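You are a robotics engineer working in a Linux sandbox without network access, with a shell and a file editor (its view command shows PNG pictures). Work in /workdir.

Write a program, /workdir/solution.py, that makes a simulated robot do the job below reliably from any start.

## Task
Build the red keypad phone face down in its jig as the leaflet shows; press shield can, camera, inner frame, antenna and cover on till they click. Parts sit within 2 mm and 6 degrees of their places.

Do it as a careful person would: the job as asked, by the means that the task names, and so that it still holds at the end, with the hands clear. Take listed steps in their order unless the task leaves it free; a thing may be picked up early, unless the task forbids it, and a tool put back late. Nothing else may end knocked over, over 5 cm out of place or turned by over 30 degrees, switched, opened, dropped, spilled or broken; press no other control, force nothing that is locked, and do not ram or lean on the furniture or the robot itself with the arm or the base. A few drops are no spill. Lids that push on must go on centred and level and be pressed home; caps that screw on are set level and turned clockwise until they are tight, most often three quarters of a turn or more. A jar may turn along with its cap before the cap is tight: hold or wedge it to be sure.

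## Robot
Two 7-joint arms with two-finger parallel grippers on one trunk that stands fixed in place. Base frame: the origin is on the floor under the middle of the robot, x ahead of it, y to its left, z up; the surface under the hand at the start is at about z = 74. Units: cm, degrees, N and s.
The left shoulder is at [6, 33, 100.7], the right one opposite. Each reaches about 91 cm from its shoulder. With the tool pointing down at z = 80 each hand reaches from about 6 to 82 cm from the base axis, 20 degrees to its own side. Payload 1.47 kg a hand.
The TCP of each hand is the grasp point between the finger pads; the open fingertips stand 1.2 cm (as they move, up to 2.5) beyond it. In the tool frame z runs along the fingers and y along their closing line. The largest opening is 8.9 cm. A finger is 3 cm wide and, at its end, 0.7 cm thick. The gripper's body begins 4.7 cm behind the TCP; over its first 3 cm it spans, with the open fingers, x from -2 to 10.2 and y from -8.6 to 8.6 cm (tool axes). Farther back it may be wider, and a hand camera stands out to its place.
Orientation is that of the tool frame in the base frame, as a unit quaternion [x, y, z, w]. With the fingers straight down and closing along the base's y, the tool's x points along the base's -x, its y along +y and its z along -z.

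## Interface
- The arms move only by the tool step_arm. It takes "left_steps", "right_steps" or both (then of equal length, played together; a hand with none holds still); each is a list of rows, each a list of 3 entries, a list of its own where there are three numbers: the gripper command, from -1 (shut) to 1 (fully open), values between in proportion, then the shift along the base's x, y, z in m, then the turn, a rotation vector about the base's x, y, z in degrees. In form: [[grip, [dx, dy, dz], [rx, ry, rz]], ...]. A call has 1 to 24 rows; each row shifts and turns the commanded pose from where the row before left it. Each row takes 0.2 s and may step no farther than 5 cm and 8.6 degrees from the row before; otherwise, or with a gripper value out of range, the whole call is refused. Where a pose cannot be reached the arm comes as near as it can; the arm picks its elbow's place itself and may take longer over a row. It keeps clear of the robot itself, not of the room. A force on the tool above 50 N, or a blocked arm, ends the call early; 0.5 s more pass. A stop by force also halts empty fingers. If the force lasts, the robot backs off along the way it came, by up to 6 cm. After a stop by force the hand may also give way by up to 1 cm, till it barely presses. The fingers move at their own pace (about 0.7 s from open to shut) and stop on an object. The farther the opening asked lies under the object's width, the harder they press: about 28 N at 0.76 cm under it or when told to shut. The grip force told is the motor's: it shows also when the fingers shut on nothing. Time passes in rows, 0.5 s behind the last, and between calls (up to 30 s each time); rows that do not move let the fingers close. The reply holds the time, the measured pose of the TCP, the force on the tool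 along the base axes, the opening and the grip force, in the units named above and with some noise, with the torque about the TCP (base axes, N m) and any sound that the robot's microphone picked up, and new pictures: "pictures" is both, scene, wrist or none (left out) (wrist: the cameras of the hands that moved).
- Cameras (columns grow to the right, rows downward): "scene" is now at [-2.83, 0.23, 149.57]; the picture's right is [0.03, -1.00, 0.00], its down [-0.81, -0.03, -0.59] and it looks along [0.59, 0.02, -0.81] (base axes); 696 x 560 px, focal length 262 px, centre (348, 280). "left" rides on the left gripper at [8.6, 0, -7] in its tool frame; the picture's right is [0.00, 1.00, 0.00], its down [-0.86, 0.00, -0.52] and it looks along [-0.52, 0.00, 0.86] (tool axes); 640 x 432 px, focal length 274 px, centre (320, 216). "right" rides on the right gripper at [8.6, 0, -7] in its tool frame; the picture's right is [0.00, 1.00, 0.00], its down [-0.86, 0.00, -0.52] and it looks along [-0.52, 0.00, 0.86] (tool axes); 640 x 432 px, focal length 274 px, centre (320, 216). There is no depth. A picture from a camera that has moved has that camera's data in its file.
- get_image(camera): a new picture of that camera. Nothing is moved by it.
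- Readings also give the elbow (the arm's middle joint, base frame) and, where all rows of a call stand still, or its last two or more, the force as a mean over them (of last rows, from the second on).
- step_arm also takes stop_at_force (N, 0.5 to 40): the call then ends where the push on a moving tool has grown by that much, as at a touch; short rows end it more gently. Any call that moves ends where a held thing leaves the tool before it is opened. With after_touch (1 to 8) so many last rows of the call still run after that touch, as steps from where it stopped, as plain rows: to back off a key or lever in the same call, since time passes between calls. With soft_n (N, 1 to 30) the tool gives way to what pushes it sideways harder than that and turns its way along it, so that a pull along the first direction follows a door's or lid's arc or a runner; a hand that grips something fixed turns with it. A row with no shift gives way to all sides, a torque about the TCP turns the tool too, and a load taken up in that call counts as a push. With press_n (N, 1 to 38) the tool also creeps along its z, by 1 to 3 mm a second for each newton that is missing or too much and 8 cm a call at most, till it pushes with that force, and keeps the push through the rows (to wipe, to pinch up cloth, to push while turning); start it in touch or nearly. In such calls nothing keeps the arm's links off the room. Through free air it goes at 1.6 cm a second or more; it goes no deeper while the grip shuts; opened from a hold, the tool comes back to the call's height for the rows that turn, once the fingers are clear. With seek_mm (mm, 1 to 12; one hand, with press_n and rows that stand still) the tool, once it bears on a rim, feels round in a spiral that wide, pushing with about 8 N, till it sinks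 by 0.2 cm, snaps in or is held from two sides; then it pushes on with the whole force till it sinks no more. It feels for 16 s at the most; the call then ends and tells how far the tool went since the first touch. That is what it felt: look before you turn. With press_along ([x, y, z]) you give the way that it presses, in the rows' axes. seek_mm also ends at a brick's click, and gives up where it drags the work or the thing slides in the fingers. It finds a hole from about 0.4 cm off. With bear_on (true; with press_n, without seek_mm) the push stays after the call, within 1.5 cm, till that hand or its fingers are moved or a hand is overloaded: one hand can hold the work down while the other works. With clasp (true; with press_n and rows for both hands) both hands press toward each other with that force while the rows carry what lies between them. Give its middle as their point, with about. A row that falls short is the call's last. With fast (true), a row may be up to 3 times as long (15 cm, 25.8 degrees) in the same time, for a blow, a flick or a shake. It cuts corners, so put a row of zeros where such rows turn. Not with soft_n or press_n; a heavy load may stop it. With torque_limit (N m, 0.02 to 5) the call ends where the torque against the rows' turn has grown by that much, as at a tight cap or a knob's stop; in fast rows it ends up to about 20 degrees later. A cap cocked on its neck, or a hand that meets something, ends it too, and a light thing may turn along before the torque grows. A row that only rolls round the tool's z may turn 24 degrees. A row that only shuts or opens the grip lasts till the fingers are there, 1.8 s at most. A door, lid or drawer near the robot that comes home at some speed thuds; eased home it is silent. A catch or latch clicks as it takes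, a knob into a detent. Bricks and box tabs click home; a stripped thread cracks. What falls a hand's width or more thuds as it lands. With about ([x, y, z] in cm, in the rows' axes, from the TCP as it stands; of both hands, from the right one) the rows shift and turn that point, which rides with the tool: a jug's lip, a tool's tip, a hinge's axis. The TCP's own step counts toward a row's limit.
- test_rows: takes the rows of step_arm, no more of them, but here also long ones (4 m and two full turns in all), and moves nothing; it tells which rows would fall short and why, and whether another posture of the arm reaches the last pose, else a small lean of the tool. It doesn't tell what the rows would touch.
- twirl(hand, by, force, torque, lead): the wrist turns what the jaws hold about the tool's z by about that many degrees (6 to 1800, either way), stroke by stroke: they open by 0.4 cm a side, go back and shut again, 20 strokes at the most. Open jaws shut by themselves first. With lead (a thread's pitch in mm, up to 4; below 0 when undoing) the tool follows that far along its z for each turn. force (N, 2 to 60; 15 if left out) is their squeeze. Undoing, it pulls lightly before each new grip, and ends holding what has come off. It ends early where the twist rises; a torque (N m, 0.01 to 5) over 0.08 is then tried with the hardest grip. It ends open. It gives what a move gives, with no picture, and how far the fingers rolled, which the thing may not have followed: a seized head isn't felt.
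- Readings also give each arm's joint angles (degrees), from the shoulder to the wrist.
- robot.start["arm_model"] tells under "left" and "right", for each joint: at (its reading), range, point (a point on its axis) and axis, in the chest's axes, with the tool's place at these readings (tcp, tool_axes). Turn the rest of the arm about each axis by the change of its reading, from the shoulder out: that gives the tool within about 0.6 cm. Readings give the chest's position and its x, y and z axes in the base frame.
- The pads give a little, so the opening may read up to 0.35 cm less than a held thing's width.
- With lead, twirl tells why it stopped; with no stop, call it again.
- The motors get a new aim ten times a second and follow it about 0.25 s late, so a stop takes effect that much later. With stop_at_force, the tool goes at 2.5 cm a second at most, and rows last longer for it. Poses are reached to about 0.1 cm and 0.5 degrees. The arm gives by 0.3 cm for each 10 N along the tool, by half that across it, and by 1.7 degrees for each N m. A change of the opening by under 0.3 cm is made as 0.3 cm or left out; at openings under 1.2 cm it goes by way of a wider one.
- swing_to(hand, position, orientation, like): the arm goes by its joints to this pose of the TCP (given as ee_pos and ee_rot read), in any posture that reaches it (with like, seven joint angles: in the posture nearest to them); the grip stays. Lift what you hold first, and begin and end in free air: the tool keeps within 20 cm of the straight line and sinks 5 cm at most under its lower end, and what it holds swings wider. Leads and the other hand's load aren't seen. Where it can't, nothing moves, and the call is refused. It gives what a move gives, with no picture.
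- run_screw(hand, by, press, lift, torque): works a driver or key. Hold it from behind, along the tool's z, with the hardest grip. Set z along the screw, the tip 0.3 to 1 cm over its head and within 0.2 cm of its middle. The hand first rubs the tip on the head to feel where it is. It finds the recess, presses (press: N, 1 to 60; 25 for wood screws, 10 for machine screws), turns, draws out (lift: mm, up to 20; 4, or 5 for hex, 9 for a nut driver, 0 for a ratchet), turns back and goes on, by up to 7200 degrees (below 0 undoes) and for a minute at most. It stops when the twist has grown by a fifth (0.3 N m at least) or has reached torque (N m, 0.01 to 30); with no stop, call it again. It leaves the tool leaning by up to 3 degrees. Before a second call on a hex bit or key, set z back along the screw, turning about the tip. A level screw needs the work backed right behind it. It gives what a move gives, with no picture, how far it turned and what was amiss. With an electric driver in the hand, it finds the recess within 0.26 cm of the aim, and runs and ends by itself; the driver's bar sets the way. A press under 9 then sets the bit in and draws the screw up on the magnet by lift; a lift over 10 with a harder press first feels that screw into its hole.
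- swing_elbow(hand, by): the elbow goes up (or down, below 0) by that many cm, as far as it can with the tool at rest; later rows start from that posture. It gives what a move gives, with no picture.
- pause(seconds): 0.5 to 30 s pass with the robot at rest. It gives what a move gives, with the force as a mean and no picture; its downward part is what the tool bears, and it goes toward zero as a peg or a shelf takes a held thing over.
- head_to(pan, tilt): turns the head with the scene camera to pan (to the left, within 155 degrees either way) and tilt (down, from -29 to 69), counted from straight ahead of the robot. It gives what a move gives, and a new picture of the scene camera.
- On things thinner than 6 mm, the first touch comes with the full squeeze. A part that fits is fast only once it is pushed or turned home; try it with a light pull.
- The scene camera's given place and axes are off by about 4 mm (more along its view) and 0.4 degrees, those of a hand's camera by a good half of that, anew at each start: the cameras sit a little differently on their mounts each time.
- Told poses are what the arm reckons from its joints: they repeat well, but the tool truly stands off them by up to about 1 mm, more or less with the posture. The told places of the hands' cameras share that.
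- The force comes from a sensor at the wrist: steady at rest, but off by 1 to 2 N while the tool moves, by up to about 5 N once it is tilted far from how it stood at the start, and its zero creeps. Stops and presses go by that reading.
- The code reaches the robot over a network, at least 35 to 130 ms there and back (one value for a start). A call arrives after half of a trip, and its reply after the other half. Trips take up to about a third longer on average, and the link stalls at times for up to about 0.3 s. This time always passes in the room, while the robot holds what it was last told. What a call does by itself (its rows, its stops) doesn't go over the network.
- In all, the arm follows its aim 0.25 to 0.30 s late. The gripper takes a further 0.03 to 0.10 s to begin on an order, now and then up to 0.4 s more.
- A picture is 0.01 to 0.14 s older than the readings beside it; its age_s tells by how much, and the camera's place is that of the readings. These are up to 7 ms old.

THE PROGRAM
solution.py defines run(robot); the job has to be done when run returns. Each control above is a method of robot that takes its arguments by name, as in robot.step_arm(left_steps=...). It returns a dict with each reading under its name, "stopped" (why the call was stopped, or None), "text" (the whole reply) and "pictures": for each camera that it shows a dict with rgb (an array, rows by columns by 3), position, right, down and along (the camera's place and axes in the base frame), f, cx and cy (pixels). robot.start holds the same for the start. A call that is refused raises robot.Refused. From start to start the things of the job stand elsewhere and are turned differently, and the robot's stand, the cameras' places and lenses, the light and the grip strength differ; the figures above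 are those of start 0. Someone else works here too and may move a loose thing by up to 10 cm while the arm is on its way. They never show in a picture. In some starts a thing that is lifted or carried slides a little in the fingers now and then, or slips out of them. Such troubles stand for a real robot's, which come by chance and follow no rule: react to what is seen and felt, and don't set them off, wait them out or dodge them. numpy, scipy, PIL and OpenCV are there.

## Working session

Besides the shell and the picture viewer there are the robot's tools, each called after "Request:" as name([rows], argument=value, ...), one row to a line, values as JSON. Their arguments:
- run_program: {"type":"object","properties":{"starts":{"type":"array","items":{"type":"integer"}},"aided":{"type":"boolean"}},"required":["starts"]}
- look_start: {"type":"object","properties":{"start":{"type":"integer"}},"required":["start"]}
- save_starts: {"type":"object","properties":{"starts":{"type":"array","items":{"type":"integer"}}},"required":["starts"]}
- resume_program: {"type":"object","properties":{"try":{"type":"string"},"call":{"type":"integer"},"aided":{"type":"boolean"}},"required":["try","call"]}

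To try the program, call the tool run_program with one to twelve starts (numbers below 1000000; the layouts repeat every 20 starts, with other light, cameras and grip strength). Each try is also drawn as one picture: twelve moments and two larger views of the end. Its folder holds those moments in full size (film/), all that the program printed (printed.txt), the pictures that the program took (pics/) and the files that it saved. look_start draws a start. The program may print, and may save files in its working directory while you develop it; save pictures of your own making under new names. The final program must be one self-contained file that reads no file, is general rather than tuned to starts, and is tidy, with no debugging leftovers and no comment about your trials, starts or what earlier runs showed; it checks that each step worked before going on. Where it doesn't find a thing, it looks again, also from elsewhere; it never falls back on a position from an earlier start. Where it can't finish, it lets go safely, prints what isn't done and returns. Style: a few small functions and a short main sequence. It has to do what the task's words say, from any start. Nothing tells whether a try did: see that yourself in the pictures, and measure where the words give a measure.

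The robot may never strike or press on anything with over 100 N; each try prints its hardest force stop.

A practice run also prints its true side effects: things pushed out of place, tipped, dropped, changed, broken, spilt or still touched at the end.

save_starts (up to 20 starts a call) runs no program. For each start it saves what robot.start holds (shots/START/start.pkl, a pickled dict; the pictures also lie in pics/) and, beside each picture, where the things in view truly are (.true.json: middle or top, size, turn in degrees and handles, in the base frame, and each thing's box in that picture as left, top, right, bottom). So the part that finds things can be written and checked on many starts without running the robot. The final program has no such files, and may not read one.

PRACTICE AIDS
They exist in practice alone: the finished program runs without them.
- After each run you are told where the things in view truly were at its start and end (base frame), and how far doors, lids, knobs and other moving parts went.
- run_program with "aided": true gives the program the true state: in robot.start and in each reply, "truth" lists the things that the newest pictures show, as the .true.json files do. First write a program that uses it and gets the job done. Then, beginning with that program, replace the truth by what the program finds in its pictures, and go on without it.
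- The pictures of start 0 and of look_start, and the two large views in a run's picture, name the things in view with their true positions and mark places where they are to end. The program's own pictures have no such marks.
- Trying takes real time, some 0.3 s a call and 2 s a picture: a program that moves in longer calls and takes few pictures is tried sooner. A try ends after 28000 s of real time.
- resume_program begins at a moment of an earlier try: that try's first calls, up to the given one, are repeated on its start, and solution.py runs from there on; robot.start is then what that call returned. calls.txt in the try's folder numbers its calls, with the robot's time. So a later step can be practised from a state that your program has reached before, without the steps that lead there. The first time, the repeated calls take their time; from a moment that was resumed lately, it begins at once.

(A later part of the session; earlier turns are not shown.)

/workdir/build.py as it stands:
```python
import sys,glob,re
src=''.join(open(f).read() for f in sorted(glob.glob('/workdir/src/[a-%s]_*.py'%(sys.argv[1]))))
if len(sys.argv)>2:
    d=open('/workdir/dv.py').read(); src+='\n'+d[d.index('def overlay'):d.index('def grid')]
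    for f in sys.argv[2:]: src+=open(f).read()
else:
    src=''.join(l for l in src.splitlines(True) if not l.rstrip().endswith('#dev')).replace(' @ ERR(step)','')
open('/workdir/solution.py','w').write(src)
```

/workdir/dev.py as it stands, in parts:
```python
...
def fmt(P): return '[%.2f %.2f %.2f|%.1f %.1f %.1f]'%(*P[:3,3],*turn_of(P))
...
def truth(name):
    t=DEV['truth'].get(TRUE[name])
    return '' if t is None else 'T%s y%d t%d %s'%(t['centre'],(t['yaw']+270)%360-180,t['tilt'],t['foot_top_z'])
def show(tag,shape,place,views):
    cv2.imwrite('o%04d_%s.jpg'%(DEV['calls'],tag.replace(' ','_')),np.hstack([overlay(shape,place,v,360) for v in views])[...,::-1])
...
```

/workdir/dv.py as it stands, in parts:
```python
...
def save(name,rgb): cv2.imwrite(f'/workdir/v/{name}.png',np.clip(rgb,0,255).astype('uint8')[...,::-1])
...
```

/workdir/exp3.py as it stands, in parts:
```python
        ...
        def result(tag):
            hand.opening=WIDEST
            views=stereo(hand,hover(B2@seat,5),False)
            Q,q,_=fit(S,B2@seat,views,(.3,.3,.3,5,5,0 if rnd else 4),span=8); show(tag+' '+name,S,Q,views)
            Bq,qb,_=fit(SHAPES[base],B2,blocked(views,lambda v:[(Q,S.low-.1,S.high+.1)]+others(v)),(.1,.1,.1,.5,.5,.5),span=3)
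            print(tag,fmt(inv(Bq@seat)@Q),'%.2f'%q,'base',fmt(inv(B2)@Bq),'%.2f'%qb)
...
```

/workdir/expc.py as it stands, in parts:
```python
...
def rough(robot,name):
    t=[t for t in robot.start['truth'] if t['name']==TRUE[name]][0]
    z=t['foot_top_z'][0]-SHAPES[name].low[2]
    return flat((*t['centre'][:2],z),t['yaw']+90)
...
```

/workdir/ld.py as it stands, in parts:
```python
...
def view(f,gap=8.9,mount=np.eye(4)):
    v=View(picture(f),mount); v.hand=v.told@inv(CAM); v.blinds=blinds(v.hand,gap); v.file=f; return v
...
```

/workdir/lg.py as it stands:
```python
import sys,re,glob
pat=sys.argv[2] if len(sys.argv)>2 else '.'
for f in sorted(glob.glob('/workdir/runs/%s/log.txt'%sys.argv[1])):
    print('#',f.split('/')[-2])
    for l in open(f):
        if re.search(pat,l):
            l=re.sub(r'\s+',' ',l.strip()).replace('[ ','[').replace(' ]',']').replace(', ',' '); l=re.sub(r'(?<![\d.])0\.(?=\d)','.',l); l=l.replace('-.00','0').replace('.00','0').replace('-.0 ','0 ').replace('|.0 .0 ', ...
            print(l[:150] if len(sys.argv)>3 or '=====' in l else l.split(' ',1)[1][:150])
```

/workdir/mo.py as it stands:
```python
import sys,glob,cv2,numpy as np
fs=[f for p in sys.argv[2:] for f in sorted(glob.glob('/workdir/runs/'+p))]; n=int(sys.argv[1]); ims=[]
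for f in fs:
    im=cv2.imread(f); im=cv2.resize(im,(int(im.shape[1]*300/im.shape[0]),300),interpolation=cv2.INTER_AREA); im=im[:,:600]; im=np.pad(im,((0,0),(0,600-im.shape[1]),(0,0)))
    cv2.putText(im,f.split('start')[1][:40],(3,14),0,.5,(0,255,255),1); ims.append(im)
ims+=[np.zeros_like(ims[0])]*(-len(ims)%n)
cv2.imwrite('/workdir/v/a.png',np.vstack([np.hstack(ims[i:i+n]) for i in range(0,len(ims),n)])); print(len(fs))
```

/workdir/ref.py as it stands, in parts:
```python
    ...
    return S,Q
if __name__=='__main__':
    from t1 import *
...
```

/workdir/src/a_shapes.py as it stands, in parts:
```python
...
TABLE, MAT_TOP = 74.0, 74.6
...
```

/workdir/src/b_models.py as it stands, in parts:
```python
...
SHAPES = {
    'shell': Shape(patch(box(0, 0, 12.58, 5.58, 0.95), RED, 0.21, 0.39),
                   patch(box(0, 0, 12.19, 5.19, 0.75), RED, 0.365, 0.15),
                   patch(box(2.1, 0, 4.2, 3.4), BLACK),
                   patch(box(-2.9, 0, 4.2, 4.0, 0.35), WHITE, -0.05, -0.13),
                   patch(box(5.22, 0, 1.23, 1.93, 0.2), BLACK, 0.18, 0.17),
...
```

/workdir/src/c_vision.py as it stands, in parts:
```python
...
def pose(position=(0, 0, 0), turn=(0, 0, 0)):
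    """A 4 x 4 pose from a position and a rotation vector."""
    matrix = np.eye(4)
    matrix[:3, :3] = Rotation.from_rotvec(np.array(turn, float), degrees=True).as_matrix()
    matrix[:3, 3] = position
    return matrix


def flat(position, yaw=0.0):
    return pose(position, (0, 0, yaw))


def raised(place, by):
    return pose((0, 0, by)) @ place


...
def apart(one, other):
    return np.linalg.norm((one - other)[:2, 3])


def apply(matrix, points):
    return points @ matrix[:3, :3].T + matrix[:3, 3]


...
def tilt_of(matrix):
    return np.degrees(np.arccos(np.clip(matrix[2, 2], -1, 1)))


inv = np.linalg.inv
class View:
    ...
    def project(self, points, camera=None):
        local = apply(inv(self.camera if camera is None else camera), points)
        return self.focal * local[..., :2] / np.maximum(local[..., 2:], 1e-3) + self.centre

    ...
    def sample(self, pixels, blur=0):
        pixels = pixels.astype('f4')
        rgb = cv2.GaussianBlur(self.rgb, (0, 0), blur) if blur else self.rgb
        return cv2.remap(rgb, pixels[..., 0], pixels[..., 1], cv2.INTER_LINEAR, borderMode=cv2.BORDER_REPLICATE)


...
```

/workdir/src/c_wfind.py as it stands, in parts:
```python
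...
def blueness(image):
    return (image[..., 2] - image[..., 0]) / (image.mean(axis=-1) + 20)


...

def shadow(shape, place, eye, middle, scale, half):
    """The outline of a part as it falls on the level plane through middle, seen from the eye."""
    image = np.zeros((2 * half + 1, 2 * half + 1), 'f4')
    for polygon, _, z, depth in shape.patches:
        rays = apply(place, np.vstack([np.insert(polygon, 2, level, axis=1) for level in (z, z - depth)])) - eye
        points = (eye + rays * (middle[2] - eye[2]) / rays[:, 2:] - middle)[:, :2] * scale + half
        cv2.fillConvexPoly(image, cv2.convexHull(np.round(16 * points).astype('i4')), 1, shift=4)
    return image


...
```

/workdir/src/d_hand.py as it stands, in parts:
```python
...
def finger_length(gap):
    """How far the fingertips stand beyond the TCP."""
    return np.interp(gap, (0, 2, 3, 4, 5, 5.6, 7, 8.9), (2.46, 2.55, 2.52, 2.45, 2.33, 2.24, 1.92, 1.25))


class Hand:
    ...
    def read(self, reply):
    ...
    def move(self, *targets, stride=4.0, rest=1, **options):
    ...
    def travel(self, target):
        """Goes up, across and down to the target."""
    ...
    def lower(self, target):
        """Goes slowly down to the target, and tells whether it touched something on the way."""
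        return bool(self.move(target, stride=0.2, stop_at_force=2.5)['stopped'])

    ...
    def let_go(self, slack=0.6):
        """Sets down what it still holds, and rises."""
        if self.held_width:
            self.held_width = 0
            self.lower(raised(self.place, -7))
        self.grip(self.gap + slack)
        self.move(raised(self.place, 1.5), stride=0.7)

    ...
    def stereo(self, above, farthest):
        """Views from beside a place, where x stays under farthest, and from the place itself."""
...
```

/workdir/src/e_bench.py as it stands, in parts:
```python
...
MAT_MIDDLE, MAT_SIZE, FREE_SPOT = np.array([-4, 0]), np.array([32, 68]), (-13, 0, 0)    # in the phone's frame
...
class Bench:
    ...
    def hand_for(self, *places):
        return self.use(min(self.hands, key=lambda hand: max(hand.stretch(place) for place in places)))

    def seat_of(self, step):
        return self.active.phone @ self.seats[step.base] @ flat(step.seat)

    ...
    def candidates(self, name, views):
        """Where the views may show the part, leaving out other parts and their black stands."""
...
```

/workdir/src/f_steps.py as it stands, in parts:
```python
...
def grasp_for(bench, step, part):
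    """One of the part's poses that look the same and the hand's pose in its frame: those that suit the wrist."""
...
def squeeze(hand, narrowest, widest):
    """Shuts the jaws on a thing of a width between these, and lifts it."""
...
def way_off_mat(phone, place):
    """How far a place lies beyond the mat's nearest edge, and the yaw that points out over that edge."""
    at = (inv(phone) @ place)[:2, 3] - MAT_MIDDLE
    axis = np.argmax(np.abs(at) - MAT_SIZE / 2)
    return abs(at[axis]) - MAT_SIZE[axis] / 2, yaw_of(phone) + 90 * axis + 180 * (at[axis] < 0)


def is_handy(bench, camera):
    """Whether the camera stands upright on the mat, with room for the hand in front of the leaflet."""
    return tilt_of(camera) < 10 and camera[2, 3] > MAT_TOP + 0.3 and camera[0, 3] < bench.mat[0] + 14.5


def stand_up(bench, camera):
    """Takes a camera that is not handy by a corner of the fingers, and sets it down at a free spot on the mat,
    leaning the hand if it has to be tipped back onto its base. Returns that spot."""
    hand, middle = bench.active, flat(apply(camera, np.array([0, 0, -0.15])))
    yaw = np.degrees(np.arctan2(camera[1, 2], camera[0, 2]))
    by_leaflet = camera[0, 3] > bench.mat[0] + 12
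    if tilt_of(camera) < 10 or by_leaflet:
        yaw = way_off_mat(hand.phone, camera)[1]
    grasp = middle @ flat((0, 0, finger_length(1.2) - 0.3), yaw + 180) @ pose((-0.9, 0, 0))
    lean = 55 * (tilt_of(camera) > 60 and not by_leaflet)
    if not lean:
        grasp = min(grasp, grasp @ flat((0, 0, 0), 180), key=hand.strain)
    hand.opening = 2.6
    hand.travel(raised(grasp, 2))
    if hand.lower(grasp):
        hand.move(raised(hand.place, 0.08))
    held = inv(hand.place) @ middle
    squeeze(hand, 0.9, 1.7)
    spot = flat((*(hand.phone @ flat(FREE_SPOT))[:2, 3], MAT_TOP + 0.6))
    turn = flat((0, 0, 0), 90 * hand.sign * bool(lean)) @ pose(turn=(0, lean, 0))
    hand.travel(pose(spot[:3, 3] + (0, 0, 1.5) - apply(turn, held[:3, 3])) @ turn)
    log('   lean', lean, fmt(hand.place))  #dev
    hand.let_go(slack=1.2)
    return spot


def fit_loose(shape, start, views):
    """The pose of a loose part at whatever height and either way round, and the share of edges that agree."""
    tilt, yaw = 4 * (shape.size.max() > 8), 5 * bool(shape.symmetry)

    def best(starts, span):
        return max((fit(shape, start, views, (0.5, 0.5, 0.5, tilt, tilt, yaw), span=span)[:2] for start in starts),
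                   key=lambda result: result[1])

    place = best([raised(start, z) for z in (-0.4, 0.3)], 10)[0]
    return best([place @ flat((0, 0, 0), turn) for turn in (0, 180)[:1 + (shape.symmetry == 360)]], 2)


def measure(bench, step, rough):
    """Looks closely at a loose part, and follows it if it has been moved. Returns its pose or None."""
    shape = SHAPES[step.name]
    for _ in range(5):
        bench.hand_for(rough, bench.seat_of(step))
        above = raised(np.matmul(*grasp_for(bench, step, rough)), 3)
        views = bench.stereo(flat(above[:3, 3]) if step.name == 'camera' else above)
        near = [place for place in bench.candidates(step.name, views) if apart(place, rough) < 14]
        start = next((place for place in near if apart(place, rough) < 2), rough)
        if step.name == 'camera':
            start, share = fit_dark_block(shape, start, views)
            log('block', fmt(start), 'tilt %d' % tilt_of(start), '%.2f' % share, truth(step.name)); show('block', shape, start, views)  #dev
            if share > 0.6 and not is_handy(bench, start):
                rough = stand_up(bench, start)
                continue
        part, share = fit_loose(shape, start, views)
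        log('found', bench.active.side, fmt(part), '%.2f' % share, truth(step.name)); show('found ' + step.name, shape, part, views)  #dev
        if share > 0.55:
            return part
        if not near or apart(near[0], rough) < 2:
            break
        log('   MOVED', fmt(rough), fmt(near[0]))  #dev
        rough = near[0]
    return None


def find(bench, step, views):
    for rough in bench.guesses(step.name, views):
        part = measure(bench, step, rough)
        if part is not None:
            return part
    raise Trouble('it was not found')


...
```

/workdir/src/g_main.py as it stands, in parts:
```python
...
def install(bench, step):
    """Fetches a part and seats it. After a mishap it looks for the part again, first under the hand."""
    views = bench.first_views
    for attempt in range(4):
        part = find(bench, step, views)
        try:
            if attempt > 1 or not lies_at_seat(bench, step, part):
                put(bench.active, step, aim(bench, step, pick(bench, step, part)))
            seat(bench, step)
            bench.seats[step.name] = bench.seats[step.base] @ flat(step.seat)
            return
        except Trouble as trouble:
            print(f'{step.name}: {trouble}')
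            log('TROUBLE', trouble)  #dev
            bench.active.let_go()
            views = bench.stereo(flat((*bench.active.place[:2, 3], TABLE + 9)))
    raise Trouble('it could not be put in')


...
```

```bash
cd /workdir && python lg.py '015*' 'first|lies|block|gap|lean|found|FINAL|TROUBLE|STOP|SHORT|MOVED|heard' 1; python lg.py '015_start2[07]' test; python mo.py 3 '015*/o*block.jpg'
```

```text
# 015_start20
15 first [65.69 -22.27 75.57|70.0] [50.79 -6.8 74.]
51 lies [(1523 29 0) (1470 29 -12) (1462 29 -24) (1459 30 12) (1442 29 -12) (1420 29 -36)]
51 block [66.66 -22.11 74.90|11.8 28.4 43.9] tilt 29 .91 T[66.5 -22.1 74.8] y-133 t31 [74.0 75.6]
55 gap 1.66 .9
57 lean 0 [41.95 -6.07 79.05|.0 .1 .0]
64 lies [(1277 0 0) (1231 50 180) (1228 50 -131) (1218 117 48) (1215 0 0) (1212 177 48)]
64 block [40.71 -6.04 75.17|48.0] tilt 0 .78 T[40.7 -6.1 75.0] y-131 t0 [74.6 75.5]
64 found right [40.75 -6.01 75.18|49.4] .84 T[40.7 -6.1 75.0] y-131 t0 [74.6 75.5]
64 FINAL [40.75 -6.01 75.18|49.4] T[40.7 -6.1 75.0] y-131 t0 [74.6 75.5]
# 015_start27
15 first [23.16 -6.75 75.57|10.0] [39.78 4.19 74.]
49 lies [(1403 50 96) (1395 50 84) (1392 50 108) (1390 117 -84) (1385 50 -131) (1382 50 72)]
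49 block [23.26 -6.09 74.82|-41.6 37.5 89.2] tilt 50 .88 T[23.1 -6.4 74.6] y75 t90 [74.0 75.2]
53 gap .87 .9
55 lean 0 [31.82 4.15 79.10|-.1 .1 .1]
62 lies [(1227 89 84) (1226 89 96) (1149 89 -96) (1137 89 -84) (1137 89 -108) (1126 89 72)]
62 block [30.96 4.17 75.19|-64.8 72.0 64.8] tilt 89 .85 T[30.9 3.9 75.2] y-1 t90 [74.6 75.8]
66 gap 1.21 .9
69 lean 55 [30.99 5.32 78.54|-43.1 42.5 82.3]
76 lies [(1503 0 0) (1445 0 0) (1411 50 180) (1402 50 84) (1399 50 132) (1394 0 0)]
76 block [31.11 4.43 75.17|.0] tilt 0 .91 T[31.0 4.4 75.0] y1 t0 [74.6 75.5]
76 found left [31.14 4.41 75.14|.9] .74 T[31.0 4.4 75.0] y1 t0 [74.6 75.5]
76 FINAL [31.14 4.41 75.14|.9] T[31.0 4.4 75.0] y1 t0 [74.6 75.5]
# 015_start28
15 first [28.49 -11.22 75.57|70.0] [45.79 -5.79 74.]
51 lies [(1129 50 156) (1126 117 -12) (1126 177 72) (1125 50 168) (1123 117 -24) (1119 29 72)]
51 block [28.09 -10.61 74.82|-66.6 14.2 142.9] tilt 50 .71 T[28.1 -10.6 74.6] y-108 t90 [74.0 75.2]
55 gap 1.28 .9
57 lean 0 [35.11 -5.91 79.17|-.2 .2 .2]
64 lies [(923 89 180) (922 89 -167) (920 89 -48) (910 117 -12) (909 89 -59) (908 117 0)]
64 block [35.88 -5.76 74.59|-127.3 .0 127.3] tilt 89 .67 T[36.1 -5.8 75.2] y-102 t90 [74.6 75.8]
68 gap 1.19 .9
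70 lean 55 [35.96 -7.61 78.88|42.8 42.8 -82.3]
77 lies [(1190 0 0) (1175 50 180) (1165 117 0) (1165 177 0) (1164 50 -84) (1156 0 0)]
77 block [35.96 -7.33 75.17|.0] tilt 0 .74 T[36.0 -7.3 75.0] y1 t0 [74.6 75.5]
77 found right [36.08 -7.29 75.07|1.3] .75 T[36.0 -7.3 75.0] y1 t0 [74.6 75.5]
77 FINAL [36.08 -7.29 75.07|1.3] T[36.0 -7.3 75.0] y1 t0 [74.6 75.5]
# 015_start34
15 first [23.13 -9.07 75.57|20.0] [39.8 -5.77 74.]
51 lies [(1262 50 168) (1252 50 180) (1238 50 156) (1230 50 144) (1221 117 -12) (1218 29 119)]
51 block [23.02 -8.05 74.82|-71.4 7.5 153.1] tilt 50 .80 T[22.9 -7.9 74.6] y-118 t90 [74.0 75.2]
55 gap 1.32 .9
57 lean 0 [30.22 -6.02 79.13|-.1 .1 -.1]
64 lies [(1036 89 168) (1026 89 -24) (1024 89 -36) (1020 89 156) (1018 89 -12) (1012 89 -48)]
64 block [30.68 -6.01 75.19|-121.0 12.7 121.0] tilt 89 .70 T[30.8 -6.0 75.2] y-105 t90 [74.6 75.8]
67 gap 1.21 .9
69 lean 55 [31.04 -7.37 78.65|43.4 42.6 -82.5]
76 lies [(1078 0 0) (1069 0 0) (1031 117 0) (1029 50 180) (1019 50 -84) (1017 30 48)]
76 block [31.10 -6.38 75.17|.0] tilt 0 .66 T[31.1 -6.3 75.0] y0 t0 [74.6 75.5]
76 found right [31.16 -6.35 75.22|-.3] .73 T[31.1 -6.3 75.0] y0 t0 [74.6 75.5]
76 FINAL [31.16 -6.35 75.22|-.3] T[31.1 -6.3 75.0] y0 t0 [74.6 75.5]
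# 015_start36
15 first [56.30 -20.91 75.57|.0] [39.81 8.25 74.]
51 lies [(1603 30 -84) (1602 0 0) (1591 29 -131) (1590 30 -120) (1580 30 132) (1580 29 96)]
51 block [56.97 -21.64 74.79|22.0 24.4 -81.9] tilt 30 .91 T[57.3 -21.4 74.4] y-87 t0 [74.0 74.9]
54 gap 1.18 .9
56 lean 0 [31.92 9.09 78.92|.2 .2 .1]
65 lies [(1367 0 0) (1314 0 0) (1300 177 0) (1297 50 180) (1296 50 132) (1296 50 84)]
65 block [31.48 9.07 75.17|.0] tilt 0 .83 T[31.4 9.1 75.0] y-90 t0 [74.6 75.5]
65 found left [31.53 9.07 75.16|.9] .73 T[31.4 9.1 75.0] y-90 t0 [74.6 75.5]
65 FINAL [31.53 9.07 75.16|.9] T[31.4 9.1 75.0] y-90 t0 [74.6 75.5]
# 015_start20
test 0 every row is in reach
test 45 every row is in reach
test 90 every row is in reach
test 135 every row is in reach
test 180 every row is in reach
# 015_start27
test 0 every row is in reach
test 45 every row is in reach
test 90 every row is in reach
test 135 every row is in reach
test 180 every row is in reach
13
```

View /workdir/v/a.png

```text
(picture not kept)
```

```bash
cd /workdir && export OPENBLAS_NUM_THREADS=1 && cat > t9.py <<'E'
exec(open('ld.py').read())
import re,time,sys
def log(*a): print('     ',*a)
def parse(s):
    v=[float(x) for x in re.findall(r'-?\d+\.\d+',s)]; return pose(v[:3],v[3:6])
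CASES=[]
for run in sorted(glob.glob('runs/015*')):
    L=open(run+'/log.txt').read().split('\n'); name=run.split('/')[1]
    M={s:parse([l for l in L if ' cal '+s in l][-1].split('[')[2]) for s in ('left','right')}
    P=sorted(glob.glob(run+'/pics/*t.json'),key=lambda f:int(f.split('/')[-1].split('_')[0]))
    B=[l for l in L if ' block ' in l]; P=P[-2*len(B):]
    for k,l in enumerate(B):
        vs=[view(f,mount=M[f[:-5].split('_')[-1]]) for f in P[2*k:2*k+2]]
        CASES.append((name[4:],l[l.index('T['):],np.array(eval(l[l.index('T[')+1:].split(']')[0]+']')),vs))
if __name__=='__main__':
    ims=[]
    for n,t,c,vs in CASES:
        steps=np.arange(-40,41)/20; pts=np.r_[c[:2],74.9]+np.stack(np.meshgrid(steps,steps,[0]),axis=-1)[:,:,0]
        row=[]
        for v in vs:
            im=v.sample(v.project(pts)); b=blueness(im); g=im.mean(2)
            row+=[im,np.dstack([np.clip(b/max(np.median(b),.2),0,1.2)*200]*3),np.dstack([np.clip(g/np.median(g),0,1.2)*200]*3)]
        ims.append(np.hstack(row))
    ims+=[ims[0]*0]*(-len(ims)%2)
    save('a',cv2.resize(np.vstack([np.hstack(ims[i:i+2]) for i in range(0,len(ims),2)]),None,fx=1.4,fy=1.4))
E
python t9.py
```

```text
(no output)
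```

View /workdir/v/a.png

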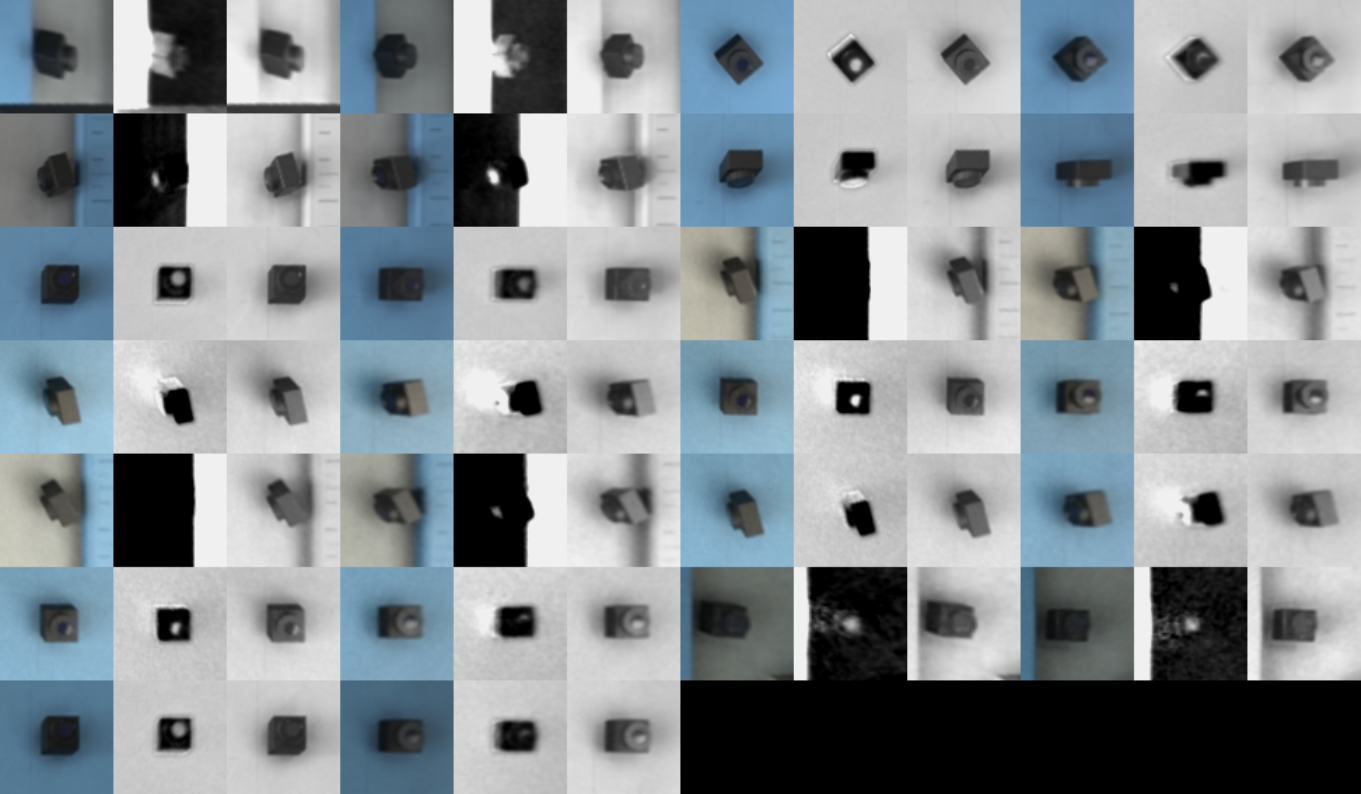

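```bash
cd /workdir && export OPENBLAS_NUM_THREADS=1 && python - <<'E'
s=open('src/c_wfind.py').read()
s=s[:s.index('def shadow(')]+'''def solids_of(shape):
    return [np.vstack([np.insert(polygon, 2, level, axis=1) for level in (z, z - depth)])
            for polygon, _, z, depth in shape.patches]


def silhouette(shape, place, eye, middle, scale, half):
    """A part's outline as it falls on the level plane through middle, seen from the eye."""
    image = np.zeros((2 * half + 1, 2 * half + 1), 'f4')
    for corners in solids_of(shape):
        rays = apply(place, corners) - eye
        points = (eye + rays * (middle[2] - eye[2]) / rays[:, 2:] - middle)[:, :2] * scale + half
        cv2.fillConvexPoly(image, cv2.convexHull(np.round(16 * points).astype('i4')), 1, shift=4)
    return image


def resting_poses(shape, middle, levels):
    """The ways in which the camera may lie: upright, on its side, on its lens's rim or on its lens."""
    corners = np.vstack(solids_of(shape))
    for tilt, period in ((0, 90), (90, 360), (117, 360), (178, 90)):
        for yaw in range(0, period, 10):
            place = flat(middle, yaw) @ pose(turn=(0, tilt, 0)) @ pose((0, 0, 0.2))
            yield from (raised(place, level - apply(place, corners)[:, 2].min()) for level in levels)


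def fit_block(shape, rough, views, on_mat, scale=20, half=30, span=24):
    """The resting pose whose outline best covers what is not blue (on the mat) or dark, and how well, up to 1."""
    middle, steps = np.r_[rough[:2, 3], MAT_TOP + 0.3], np.arange(-half - span, half + span + 1) / scale
    points = middle + np.stack(np.meshgrid(steps, steps, [0]), axis=-1)[:, :, 0]
    images = [view.sample(view.project(points)) @ np.array((-1, 0, 1) if on_mat else (1, 1, 1), 'f4') for view in views]
    masks = [np.clip((TH - image / np.median(image)) / SO, -1, 1) for image in images]
    results = []
    for place in resting_poses(shape, middle, [MAT_TOP] if on_mat else [TABLE, TABLE + 0.3, MAT_TOP]):
        outlines = [silhouette(shape, place, view.camera[:3, 3], middle, scale, half) for view in views]
        _, score, _, at = cv2.minMaxLoc(sum(cv2.matchTemplate(*pair, cv2.TM_CCORR) for pair in zip(masks, outlines)))
        results.append((score, pose((*(np.array(at) - span) / scale, 0)) @ place, score / np.sum(outlines)))
    log('   lies', [(int(r[0]), round(tilt_of(r[1])), int(np.degrees(np.arctan2(r[1][1, 2], r[1][0, 2])))) for r in sorted(results, key=lambda r: -r[0])[:6]])  #dev
    return max(results, key=lambda result: result[0])[1:]
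'''
open('src/c_wfind.py','w').write(s)
E
cat > t10.py <<'E'
exec(open('t9.py').read().split("if __name__")[0])
ON=[0,1,0,1,1,0,1,1,0,1,1,0,1]
out=[]
def log(*a): out.append(a[1])
for TH,SO in ((.55,.15),(.62,.15),(.48,.15)):
    print(TH,SO)
    for (n,t,c,vs),on in zip(CASES,ON):
        P,q=fit_block(SHAPES['camera'],flat(c+(.3,-.2,0)),vs,on); L=out[-1]
        print(n,on,t.split('] ')[1][:10],(apply(P,np.array([0,0,-.15]))-c).round(2),'%.2f'%q,L[:5] if on else '')
E
python t10.py
```

```text
0.55 0.15
start20 0 y-133 t31  [ 0.3   0.05 -0.38] 0.65 
start20 1 y-131 t0 [ [0.05 0.05 0.02] 0.85 [(1361, 0, 0), (1311, 0, 0), (1290, 0, 0), (1252, 178, 50), (1199, 0, 0)]
start27 0 y75 t90 [7 [0.2  0.1  0.12] 0.79 
start27 1 y-1 t90 [7 [ 0.05  0.15 -0.01] 0.86 [(1286, 90, 89), (1238, 90, 80), (1221, 90, 100), (1158, 90, -100), (1149, 90, -109)]
start27 1 y1 t0 [74. [0.15 0.05 0.02] 0.88 [(1451, 0, 0), (1377, 0, 0), (1363, 0, 0), (1326, 178, 0), (1288, 178, 9)]
start28 0 y-108 t90  [ 0.35 -0.05 -0.18] 0.55 
start28 1 y-102 t90  [ 0.    0.06 -0.01] 0.76 [(1205, 90, 170), (1186, 90, 160), (1166, 90, -19), (1158, 90, 180), (1158, 90, -30)]
start28 1 y1 t0 [74. [0.05 0.   0.02] 0.80 [(1318, 0, 0), (1289, 0, 0), (1269, 0, 0), (1177, 0, 0), (1163, 178, 0)]
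start34 0 y-118 t90  [ 0.39 -0.21 -0.  ] 0.58 
start34 1 y-105 t90  [ 0.05 -0.04 -0.01] 0.79 [(1211, 90, 170), (1194, 90, 160), (1158, 90, 180), (1147, 90, -10), (1146, 90, -19)]
start34 1 y0 t0 [74. [ 0.1  -0.05  0.02] 0.83 [(1359, 0, 0), (1302, 0, 0), (1289, 0, 0), (1254, 178, 0), (1240, 178, 80)]
start36 0 y-87 t0 [7 [-0.05  0.    0.02] 0.92 
start36 1 y-90 t0 [7 [ 0.15 -0.05  0.02] 0.88 [(1451, 0, 0), (1366, 0, 0), (1364, 0, 0), (1319, 178, 0), (1277, 178, 9)]
0.62 0.15
start20 0 y-133 t31  [ 0.1   0.   -0.35] 0.70 
start20 1 y-131 t0 [ [0.05 0.05 0.02] 0.91 [(1457, 0, 0), (1410, 0, 0), (1395, 0, 0), (1358, 178, 50), (1312, 178, 59)]
start27 0 y75 t90 [7 [ 0.21  0.06 -0.  ] 0.89 
start27 1 y-1 t90 [7 [ 0.05  0.15 -0.01] 0.93 [(1377, 90, 89), (1333, 90, 80), (1332, 90, 100), (1259, 90, -100), (1255, 90, -109)]
start27 1 y1 t0 [74. [0.15 0.05 0.02] 0.94 [(1541, 0, 0), (1465, 0, 0), (1456, 0, 0), (1422, 178, 0), (1408, 117, -90)]
start28 0 y-108 t90  [ 0.24 -0.12 -0.  ] 0.74 
start28 1 y-102 t90  [ 0.    0.06 -0.01] 0.83 [(1331, 90, 170), (1302, 90, 160), (1285, 90, 180), (1284, 90, -19), (1275, 90, -10)]
start28 1 y1 t0 [74. [0.05 0.   0.02] 0.87 [(1430, 0, 0), (1393, 0, 0), (1358, 0, 0), (1274, 0, 0), (1258, 178, 0)]
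start34 0 y-118 t90  [ 0.39 -0.21 -0.  ] 0.81 
start34 1 y-105 t90  [ 0.05 -0.04 -0.01] 0.87 [(1337, 90, 170), (1313, 90, 160), (1281, 90, 180), (1272, 90, -10), (1263, 90, -19)]
start34 1 y0 t0 [74. [ 0.1  -0.05  0.02] 0.90 [(1480, 0, 0), (1409, 0, 0), (1402, 0, 0), (1384, 178, 0), (1364, 178, 80)]
start36 0 y-87 t0 [7 [-0.1   0.    0.02] 0.97 
start36 1 y-90 t0 [7 [ 0.15 -0.05  0.02] 0.94 [(1552, 0, 0), (1472, 0, 0), (1462, 0, 0), (1435, 178, 0), (1400, 178, 9)]
0.48 0.15
start20 0 y-133 t31  [ 0.01  0.01 -0.2 ] 0.65 
start20 1 y-131 t0 [ [0.05 0.05 0.02] 0.77 [(1236, 0, 0), (1190, 0, 0), (1174, 0, 0), (1130, 178, 50), (1104, 90, 50)]
start27 0 y75 t90 [7 [ 0.13  0.2  -0.01] 0.74 
start27 1 y-1 t90 [7 [ 0.05  0.15 -0.01] 0.77 [(1152, 90, 89), (1107, 90, 80), (1079, 90, 100), (1032, 90, -100), (1023, 90, -109)]
start27 1 y1 t0 [74. [0.15 0.05 0.02] 0.80 [(1322, 0, 0), (1266, 0, 0), (1255, 0, 0), (1206, 178, 0), (1165, 178, 9)]
start28 0 y-108 t90  [ 0.35 -0.05 -0.18] 0.30 
start28 1 y-102 t90  [ 0.    0.06 -0.01] 0.65 [(1038, 90, 170), (1033, 90, 160), (1020, 90, -19), (1018, 90, -30), (1010, 90, -10)]
start28 1 y1 t0 [74. [0.05 0.   0.02] 0.72 [(1189, 0, 0), (1172, 0, 0), (1165, 0, 0), (1094, 90, 0), (1079, 90, -10)]
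start34 0 y-118 t90  [ 0.26 -0.2  -0.01] 0.35 
start34 1 y-105 t90  [ 0.05 -0.04 -0.01] 0.68 [(1042, 90, 170), (1034, 90, 160), (1001, 90, 180), (996, 90, -30), (996, 90, -19)]
start34 1 y0 t0 [74. [ 0.1  -0.05  0.02] 0.73 [(1207, 0, 0), (1172, 0, 0), (1155, 0, 0), (1133, 90, 0), (1109, 90, 180)]
start36 0 y-87 t0 [7 [-0.05  0.    0.02] 0.77 
start36 1 y-90 t0 [7 [ 0.15 -0.05  0.02] 0.80 [(1314, 0, 0), (1244, 0, 0), (1242, 0, 0), (1185, 178, 0), (1166, 90, 0)]
```

```bash
cd /workdir && python - <<'E'
def sub(f,a,b):
    s=open('src/'+f).read(); assert s.count(a)==1,(f,a,s.count(a)); open('src/'+f,'w').write(s.replace(a,b))
sub('c_wfind.py','(TH - image / np.median(image)) / SO','(0.63 - image / np.median(image)) / 0.15')
s=open('src/f_steps.py').read()
a=s.index('def is_handy'); b=s.index('def fit_loose')
s=s[:a]+'''def stand_up(hand, camera, on_mat):
    """Takes the camera with a corner of the fingers and sets it down at a free spot, which it returns.
    One that lies on the mat is tipped back onto its base on the way."""
    middle = flat(apply(camera, np.array([0, 0, -0.15])))
    yaw = np.degrees(np.arctan2(camera[1, 2], camera[0, 2])) if on_mat else way_off_mat(hand.phone, camera)[1]
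    grasp = middle @ flat((0, 0, finger_length(1.2) - 0.3), yaw + 180) @ pose((-0.8, 0, 0))
    tip_it = on_mat and (inv(hand.phone) @ camera)[0, 3] < 5
    if not tip_it:
        grasp = min(grasp, grasp @ flat((0, 0, 0), 180), key=hand.strain)
    hand.opening = 2.6
    hand.travel(raised(grasp, 2))
    if hand.lower(grasp):
        hand.move(raised(hand.place, 0.08))
    held = inv(hand.place) @ middle
    squeeze(hand, 0.85, 1.7)
    spot = flat((*(hand.phone @ flat(FREE_SPOT))[:2, 3], MAT_TOP + 0.6))
    turn = flat((0, 0, 0), 90 * hand.sign) @ pose(turn=(0, 62, 0)) if tip_it else np.eye(4)
    hand.travel(pose(spot[:3, 3] + (0, 0, 1.5) - apply(turn, held[:3, 3])) @ turn)
    log('   tipped', tip_it, fmt(hand.place))  #dev
    hand.let_go(slack=1.2)
    return spot


'''+s[b:]
a=s.index('def measure(bench'); b=s.index('def find(')
s=s[:a]+'''def measure(bench, step, rough):
    """Looks closely at a loose part, and follows it if it has been moved. Returns its pose or None.
    A camera that has tumbled, or lies at the mat's edge, is first stood up."""
    shape = SHAPES[step.name]
    for _ in range(6):
        hand = bench.hand_for(rough, bench.seat_of(step))
        above = raised(np.matmul(*grasp_for(bench, step, rough)), 3)
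        views = bench.stereo(flat(above[:3, 3]) if step.name == 'camera' else above)
        near = [place for place in bench.candidates(step.name, views) if apart(place, rough) < 14]
        start = next((place for place in near if apart(place, rough) < 2), rough)
        if step.name == 'camera' and not is_over_jig(hand.phone, start):
            on_mat = way_off_mat(hand.phone, start)[0] < -1.8
            start, share = fit_block(shape, start, views, on_mat)
            log('block', fmt(start), 'tilt %d' % tilt_of(start), '%.2f' % share, truth(step.name)); show('block', shape, start, views)  #dev
            if share > 0.5 and (tilt_of(start) > 10 or not on_mat):
                rough = stand_up(hand, start, on_mat)
                continue
        part, share = fit_loose(shape, start, views)
        log('found', hand.side, fmt(part), '%.2f' % share, truth(step.name)); show('found ' + step.name, shape, part, views)  #dev
        if share > 0.55:
            return part
        if not near or apart(near[0], rough) < 2:
            break
        log('   MOVED', fmt(rough), fmt(near[0]))  #dev
        rough = near[0]
    return None


'''+s[b:]
s=s.replace('''def stand_up(''','''def is_over_jig(phone, place):
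    return (np.abs(inv(phone) @ place)[:2, 3] < (7.5, 4)).all()


def stand_up(''')
open('src/f_steps.py','w').write(s)
sub('g_main.py','''        part = find(bench, step, views)
        try:
''','''        try:
            part = find(bench, step, views)
''')
E
python build.py g dev.py && python -c "import solution"
```

```text
(no output)
```

Request:
run_program(starts=[40,45,49,51,54,58])

```text
start 40: the program ran to its end; ended at 1104 s after 737 calls; force stops 0; side effects: none; picture: runs/016_start40/film.png
truly, at the start (base frame, cm): gold earpiece middle [52.0, -24.5, 75.5], turned -90.0 degrees; small screen middle [41.0, 12.5, 75.5], turned -90.0 degrees; white keymat middle [43.0, -16.5, 75.5], turned -90.0 degrees; green main board middle [54.5, 12.5, 75.5], turned -90.0 degrees; blue vibration motor middle [59.0, -24.5, 75.6], turned -90.0 degrees; yellow sim card middle [44.5, -25.0, 75.3], turned -90.0 degrees; round loudspeaker middle [52.0, -16.5, 75.5], turned -90.0 degrees; white battery pack middle [41.0, 4.0, 75.5], turned -90.0 degrees; shield can middle [59.0, -16.5, 75.2], turned -90.0 degrees; square camera middle [66.5, -22.1, 74.8], turned 137.0 degrees; grey inner frame middle [54.5, 4.0, 75.0], turned -90.0 degrees; orange antenna middle [59.0, -32.0, 75.5], turned -90.0 degrees; red battery cover middle [49.9, 25.2, 75.4], turned 81.0 degrees; blue job board middle [50.0, -6.0, 75.9], turned -90.0 degrees; red face shell middle [54.0, -6.0, 75.9], turned -90.0 degrees; keypad phone leaflet middle [79.3, -5.4, 87.3], turned -91.0 degrees
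truly, at the end (base frame, cm): red battery cover middle [54.1, -6.0, 76.4], turned -90.0 degrees; white usb lead middle [58.7, 55.3, 74.2]; white wide usb plug middle [56.6, 64.8, 74.4], turned 0.0 degrees; white small usb plug middle [60.8, 64.7, 74.4], turned 0.0 degrees
The phone is built.

start 45: the program ran to its end; ended at 899 s after 598 calls; force stops 0; side effects: none; picture: runs/016_start45/film.png
truly, at the start (base frame, cm): gold earpiece middle [57.0, -24.5, 75.5], turned -90.0 degrees; small screen middle [46.0, 12.5, 75.5], turned -90.0 degrees; white keymat middle [48.0, -16.5, 75.5], turned -90.0 degrees; green main board middle [59.5, 12.5, 75.5], turned -90.0 degrees; blue vibration motor middle [64.0, -24.5, 75.6], turned -90.0 degrees; yellow sim card middle [49.5, -25.0, 75.3], turned -90.0 degrees; round loudspeaker middle [57.0, -16.5, 75.5], turned -90.0 degrees; white battery pack middle [46.0, 4.0, 75.5], turned -90.0 degrees; shield can middle [64.0, -16.5, 75.2], turned -90.0 degrees; square camera middle [43.3, -6.2, 75.0], turned 83.0 degrees; grey inner frame middle [59.5, 4.0, 75.0], turned -90.0 degrees; orange antenna middle [64.0, -32.0, 75.5], turned -90.0 degrees; red battery cover middle [63.8, 28.5, 75.3], turned -179.0 degrees; blue job board middle [55.0, -6.0, 75.9], turned -90.0 degrees; red face shell middle [59.0, -6.0, 75.9], turned -90.0 degrees
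truly, at the end (base frame, cm): red battery cover middle [59.1, -6.0, 76.4], turned -90.0 degrees; white usb lead middle [63.7, 55.3, 74.2]; white wide usb plug middle [61.6, 64.8, 74.4], turned 0.0 degrees; white small usb plug middle [65.8, 64.7, 74.4], turned 0.0 degrees
The phone is built.

start 49: the program ran to its end; ended at 1244 s after 847 calls; force stops 0; side effects: none; picture: runs/016_start49/film.png
truly, at the start (base frame, cm): gold earpiece middle [42.0, -29.5, 75.5], turned -90.0 degrees; small screen middle [31.0, 7.5, 75.5], turned -90.0 degrees; white keymat middle [33.0, -21.5, 75.5], turned -90.0 degrees; green main board middle [44.5, 7.5, 75.5], turned -90.0 degrees; blue vibration motor middle [49.0, -29.5, 75.6], turned -90.0 degrees; yellow sim card middle [34.5, -30.0, 75.3], turned -90.0 degrees; round loudspeaker middle [42.0, -21.5, 75.5], turned -90.0 degrees; white battery pack middle [31.0, -1.0, 75.5], turned -90.0 degrees; shield can middle [49.0, -21.5, 75.2], turned -90.0 degrees; square camera middle [52.7, -33.5, 75.0], turned -12.0 degrees; grey inner frame middle [47.9, 22.6, 75.0], turned -148.0 degrees; orange antenna middle [49.0, -37.0, 75.5], turned -90.0 degrees; red battery cover middle [32.2, 16.9, 75.4], turned 111.0 degrees; red face shell middle [44.0, -11.0, 75.9], turned -90.0 degrees; blue job board middle [40.0, -11.0, 75.9], turned -90.0 degrees; keypad phone leaflet middle [70.6, -10.8, 87.3], turned -93.0 degrees
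truly, at the end (base frame, cm): green main board middle [44.1, -11.0, 76.0], turned -90.0 degrees; blue vibration motor middle [48.0, -12.7, 76.2], turned -90.0 degrees; round loudspeaker middle [39.7, -10.7, 76.6], turned -90.0 degrees; white battery pack middle [44.1, -11.7, 76.8], turned -91.0 degrees; square camera middle [48.2, -11.0, 76.3], turned 0.0 degrees; grey inner frame middle [44.1, -11.0, 76.3], turned -90.0 degrees; orange antenna middle [49.5, -11.4, 76.6], turned -91.0 degrees; red battery cover middle [32.2, 16.9, 75.4], turned 111.0 degrees; white usb lead middle [48.7, 50.3, 74.2]; white wide usb plug middle [46.6, 59.8, 74.4], turned 0.0 degrees; white small usb plug middle [50.8, 59.7, 74.4], turned 0.0 degrees; red face shell middle [44.1, -11.0, 75.9], turned -90.0 degrees
battery: it did not go into its seat
battery: it did not go into its seat
battery: the fingers missed it
battery: it was not seen in its place
Stopped at the battery: it could not be put in. Not put in: battery, cover

start 51: the program ran to its end; ended at 984 s after 679 calls; force stops 0; side effects: none; picture: runs/016_start51/film.png
truly, at the start (base frame, cm): gold earpiece middle [42.0, -19.5, 75.5], turned -90.0 degrees; small screen middle [31.0, 17.5, 75.5], turned -90.0 degrees; white keymat middle [33.0, -11.5, 75.5], turned -90.0 degrees; green main board middle [44.5, 17.5, 75.5], turned -90.0 degrees; blue vibration motor middle [49.0, -19.5, 75.6], turned -90.0 degrees; yellow sim card middle [34.5, -20.0, 75.3], turned -90.0 degrees; round loudspeaker middle [42.0, -11.5, 75.5], turned -90.0 degrees; white battery pack middle [31.0, 9.0, 75.5], turned -90.0 degrees; shield can middle [49.0, -11.5, 75.2], turned -90.0 degrees; square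 camera middle [26.7, -1.1, 75.0], turned -139.0 degrees; grey inner frame middle [48.0, 9.7, 75.0], turned 82.0 degrees; orange antenna middle [49.0, -27.0, 75.5], turned -90.0 degrees; red battery cover middle [51.4, 32.5, 75.1], turned 64.0 degrees; keypad phone leaflet middle [70.6, -3.4, 87.3], turned -93.0 degrees; red face shell middle [44.0, -1.0, 75.9], turned -90.0 degrees; blue job board middle [40.0, -1.0, 75.9], turned -90.0 degrees
truly, at the end (base frame, cm): red battery cover middle [44.1, -1.0, 76.4], turned -90.0 degrees; white usb lead middle [48.7, 60.3, 74.2]; white wide usb plug middle [46.6, 69.8, 74.4], turned 0.0 degrees; white small usb plug middle [50.8, 69.7, 74.4], turned 0.0 degrees
The phone is built.

start 54: the program ran to its end; ended at 435 s after 284 calls; force stops 0; side effects: none; picture: runs/016_start54/film.png
truly, at the start (base frame, cm): gold earpiece middle [42.0, -24.5, 75.5], turned -90.0 degrees; small screen middle [31.0, 12.5, 75.5], turned -90.0 degrees; white keymat middle [33.0, -16.5, 75.5], turned -90.0 degrees; green main board middle [44.5, 12.5, 75.5], turned -90.0 degrees; blue vibration motor middle [49.0, -24.5, 75.6], turned -90.0 degrees; yellow sim card middle [34.5, -25.0, 75.3], turned -90.0 degrees; round loudspeaker middle [42.0, -16.5, 75.5], turned -90.0 degrees; white battery pack middle [31.0, 4.0, 75.5], turned -90.0 degrees; shield can middle [49.0, -16.5, 75.2], turned -90.0 degrees; grey inner frame middle [44.5, 4.0, 75.0], turned -90.0 degrees; orange antenna middle [49.0, -32.0, 75.5], turned -90.0 degrees; red battery cover middle [46.9, 22.1, 75.4], turned -77.0 degrees; red face shell middle [44.0, -6.0, 75.9], turned -90.0 degrees; blue job board middle [40.0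, -6.0, 75.9], turned -90.0 degrees; keypad phone leaflet middle [69.1, 2.0, 87.3], turned -86.0 degrees
truly, at the end (base frame, cm): small screen middle [31.0, 12.5, 75.5], turned -90.0 degrees; white keymat middle [41.4, -5.9, 75.6], turned -90.0 degrees; green main board middle [44.5, 12.5, 75.5], turned -90.0 degrees; yellow sim card middle [34.5, -25.0, 75.3], turned -90.0 degrees; round loudspeaker middle [42.0, -16.5, 75.5], turned -90.0 degrees; white battery pack middle [31.0, 4.0, 75.5], turned -90.0 degrees; shield can middle [49.0, -16.5, 75.2], turned -90.0 degrees; grey inner frame middle [44.5, 4.0, 75.0], turned -90.0 degrees; orange antenna middle [49.0, -32.0, 75.5], turned -90.0 degrees; red battery cover middle [46.9, 22.1, 75.4], turned -77.0 degrees; white usb lead middle [48.7, 55.3, 74.2]; white wide usb plug middle [46.6, 64.8, 74.4], turned 0.0 degrees; white small usb plug middle [50.8, 64.7, 74.4], turned 0.0 degrees
keymat: it did not go into its seat
keymat: it did not go into its seat
keymat: the fingers missed it
keymat: the fingers missed it
Stopped at the keymat: it could not be put in. Not put in: keymat, screen, earpiece, main board, shield can, camera, sim card, motor, inner frame, antenna, loudspeaker, battery, cover

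start 58: the program ran to its end; ended at 861 s after 571 calls; force stops 0; side effects: none; picture: runs/016_start58/film.png
truly, at the start (base frame, cm): gold earpiece middle [42.0, -19.5, 75.5], turned -90.0 degrees; small screen middle [31.0, 17.5, 75.5], turned -90.0 degrees; white keymat middle [33.0, -11.5, 75.5], turned -90.0 degrees; green main board middle [44.5, 17.5, 75.5], turned -90.0 degrees; blue vibration motor middle [49.0, -19.5, 75.6], turned -90.0 degrees; yellow sim card middle [34.5, -20.0, 75.3], turned -90.0 degrees; round loudspeaker middle [42.0, -11.5, 75.5], turned -90.0 degrees; white battery pack middle [31.0, 9.0, 75.5], turned -90.0 degrees; shield can middle [49.0, -11.5, 75.2], turned -90.0 degrees; square camera middle [39.7, -15.6, 75.0], turned -101.0 degrees; grey inner frame middle [44.5, 9.0, 75.0], turned -90.0 degrees; orange antenna middle [49.0, -27.0, 75.5], turned -90.0 degrees; red battery cover middle [41.8, 30.1, 75.4], turned -72.0 degrees; red face shell middle [44.0, -1.0, 75.9], turned -90.0 degrees; keypad phone leaflet middle [70.5, 4.0, 87.3], turned -95.0 degrees; blue job board middle [40.0, -1.0, 75.9], turned -90.0 degrees
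truly, at the end (base frame, cm): green main board middle [44.1, -0.9, 76.0], turned -90.0 degrees; blue vibration motor middle [48.0, -2.6, 76.4], turned -90.0 degrees; yellow sim card middle [44.8, -0.9, 76.0], turned -90.0 degrees; round loudspeaker middle [42.0, -11.5, 75.5], turned -90.0 degrees; white battery pack middle [31.0, 9.0, 75.5], turned -90.0 degrees; shield can middle [40.3, -0.9, 76.1], turned -90.0 degrees; square camera middle [48.2, -0.9, 76.4], turned -90.0 degrees; grey inner frame middle [44.5, 9.0, 75.0], turned -90.0 degrees; red battery cover middle [41.8, 30.1, 75.4], turned -72.0 degrees; white usb lead middle [48.7, 60.3, 74.2]; white wide usb plug middle [46.6, 69.8, 74.4], turned 0.0 degrees; white small usb plug middle [50.8, 69.7, 74.4], turned 0.0 degrees
motor: it was not seen in its place
motor: it was not seen in its place
motor: it was not found
motor: it was not found
Stopped at the motor: it could not be put in. Not put in: motor, inner frame, antenna, loudspeaker, battery, cover
```

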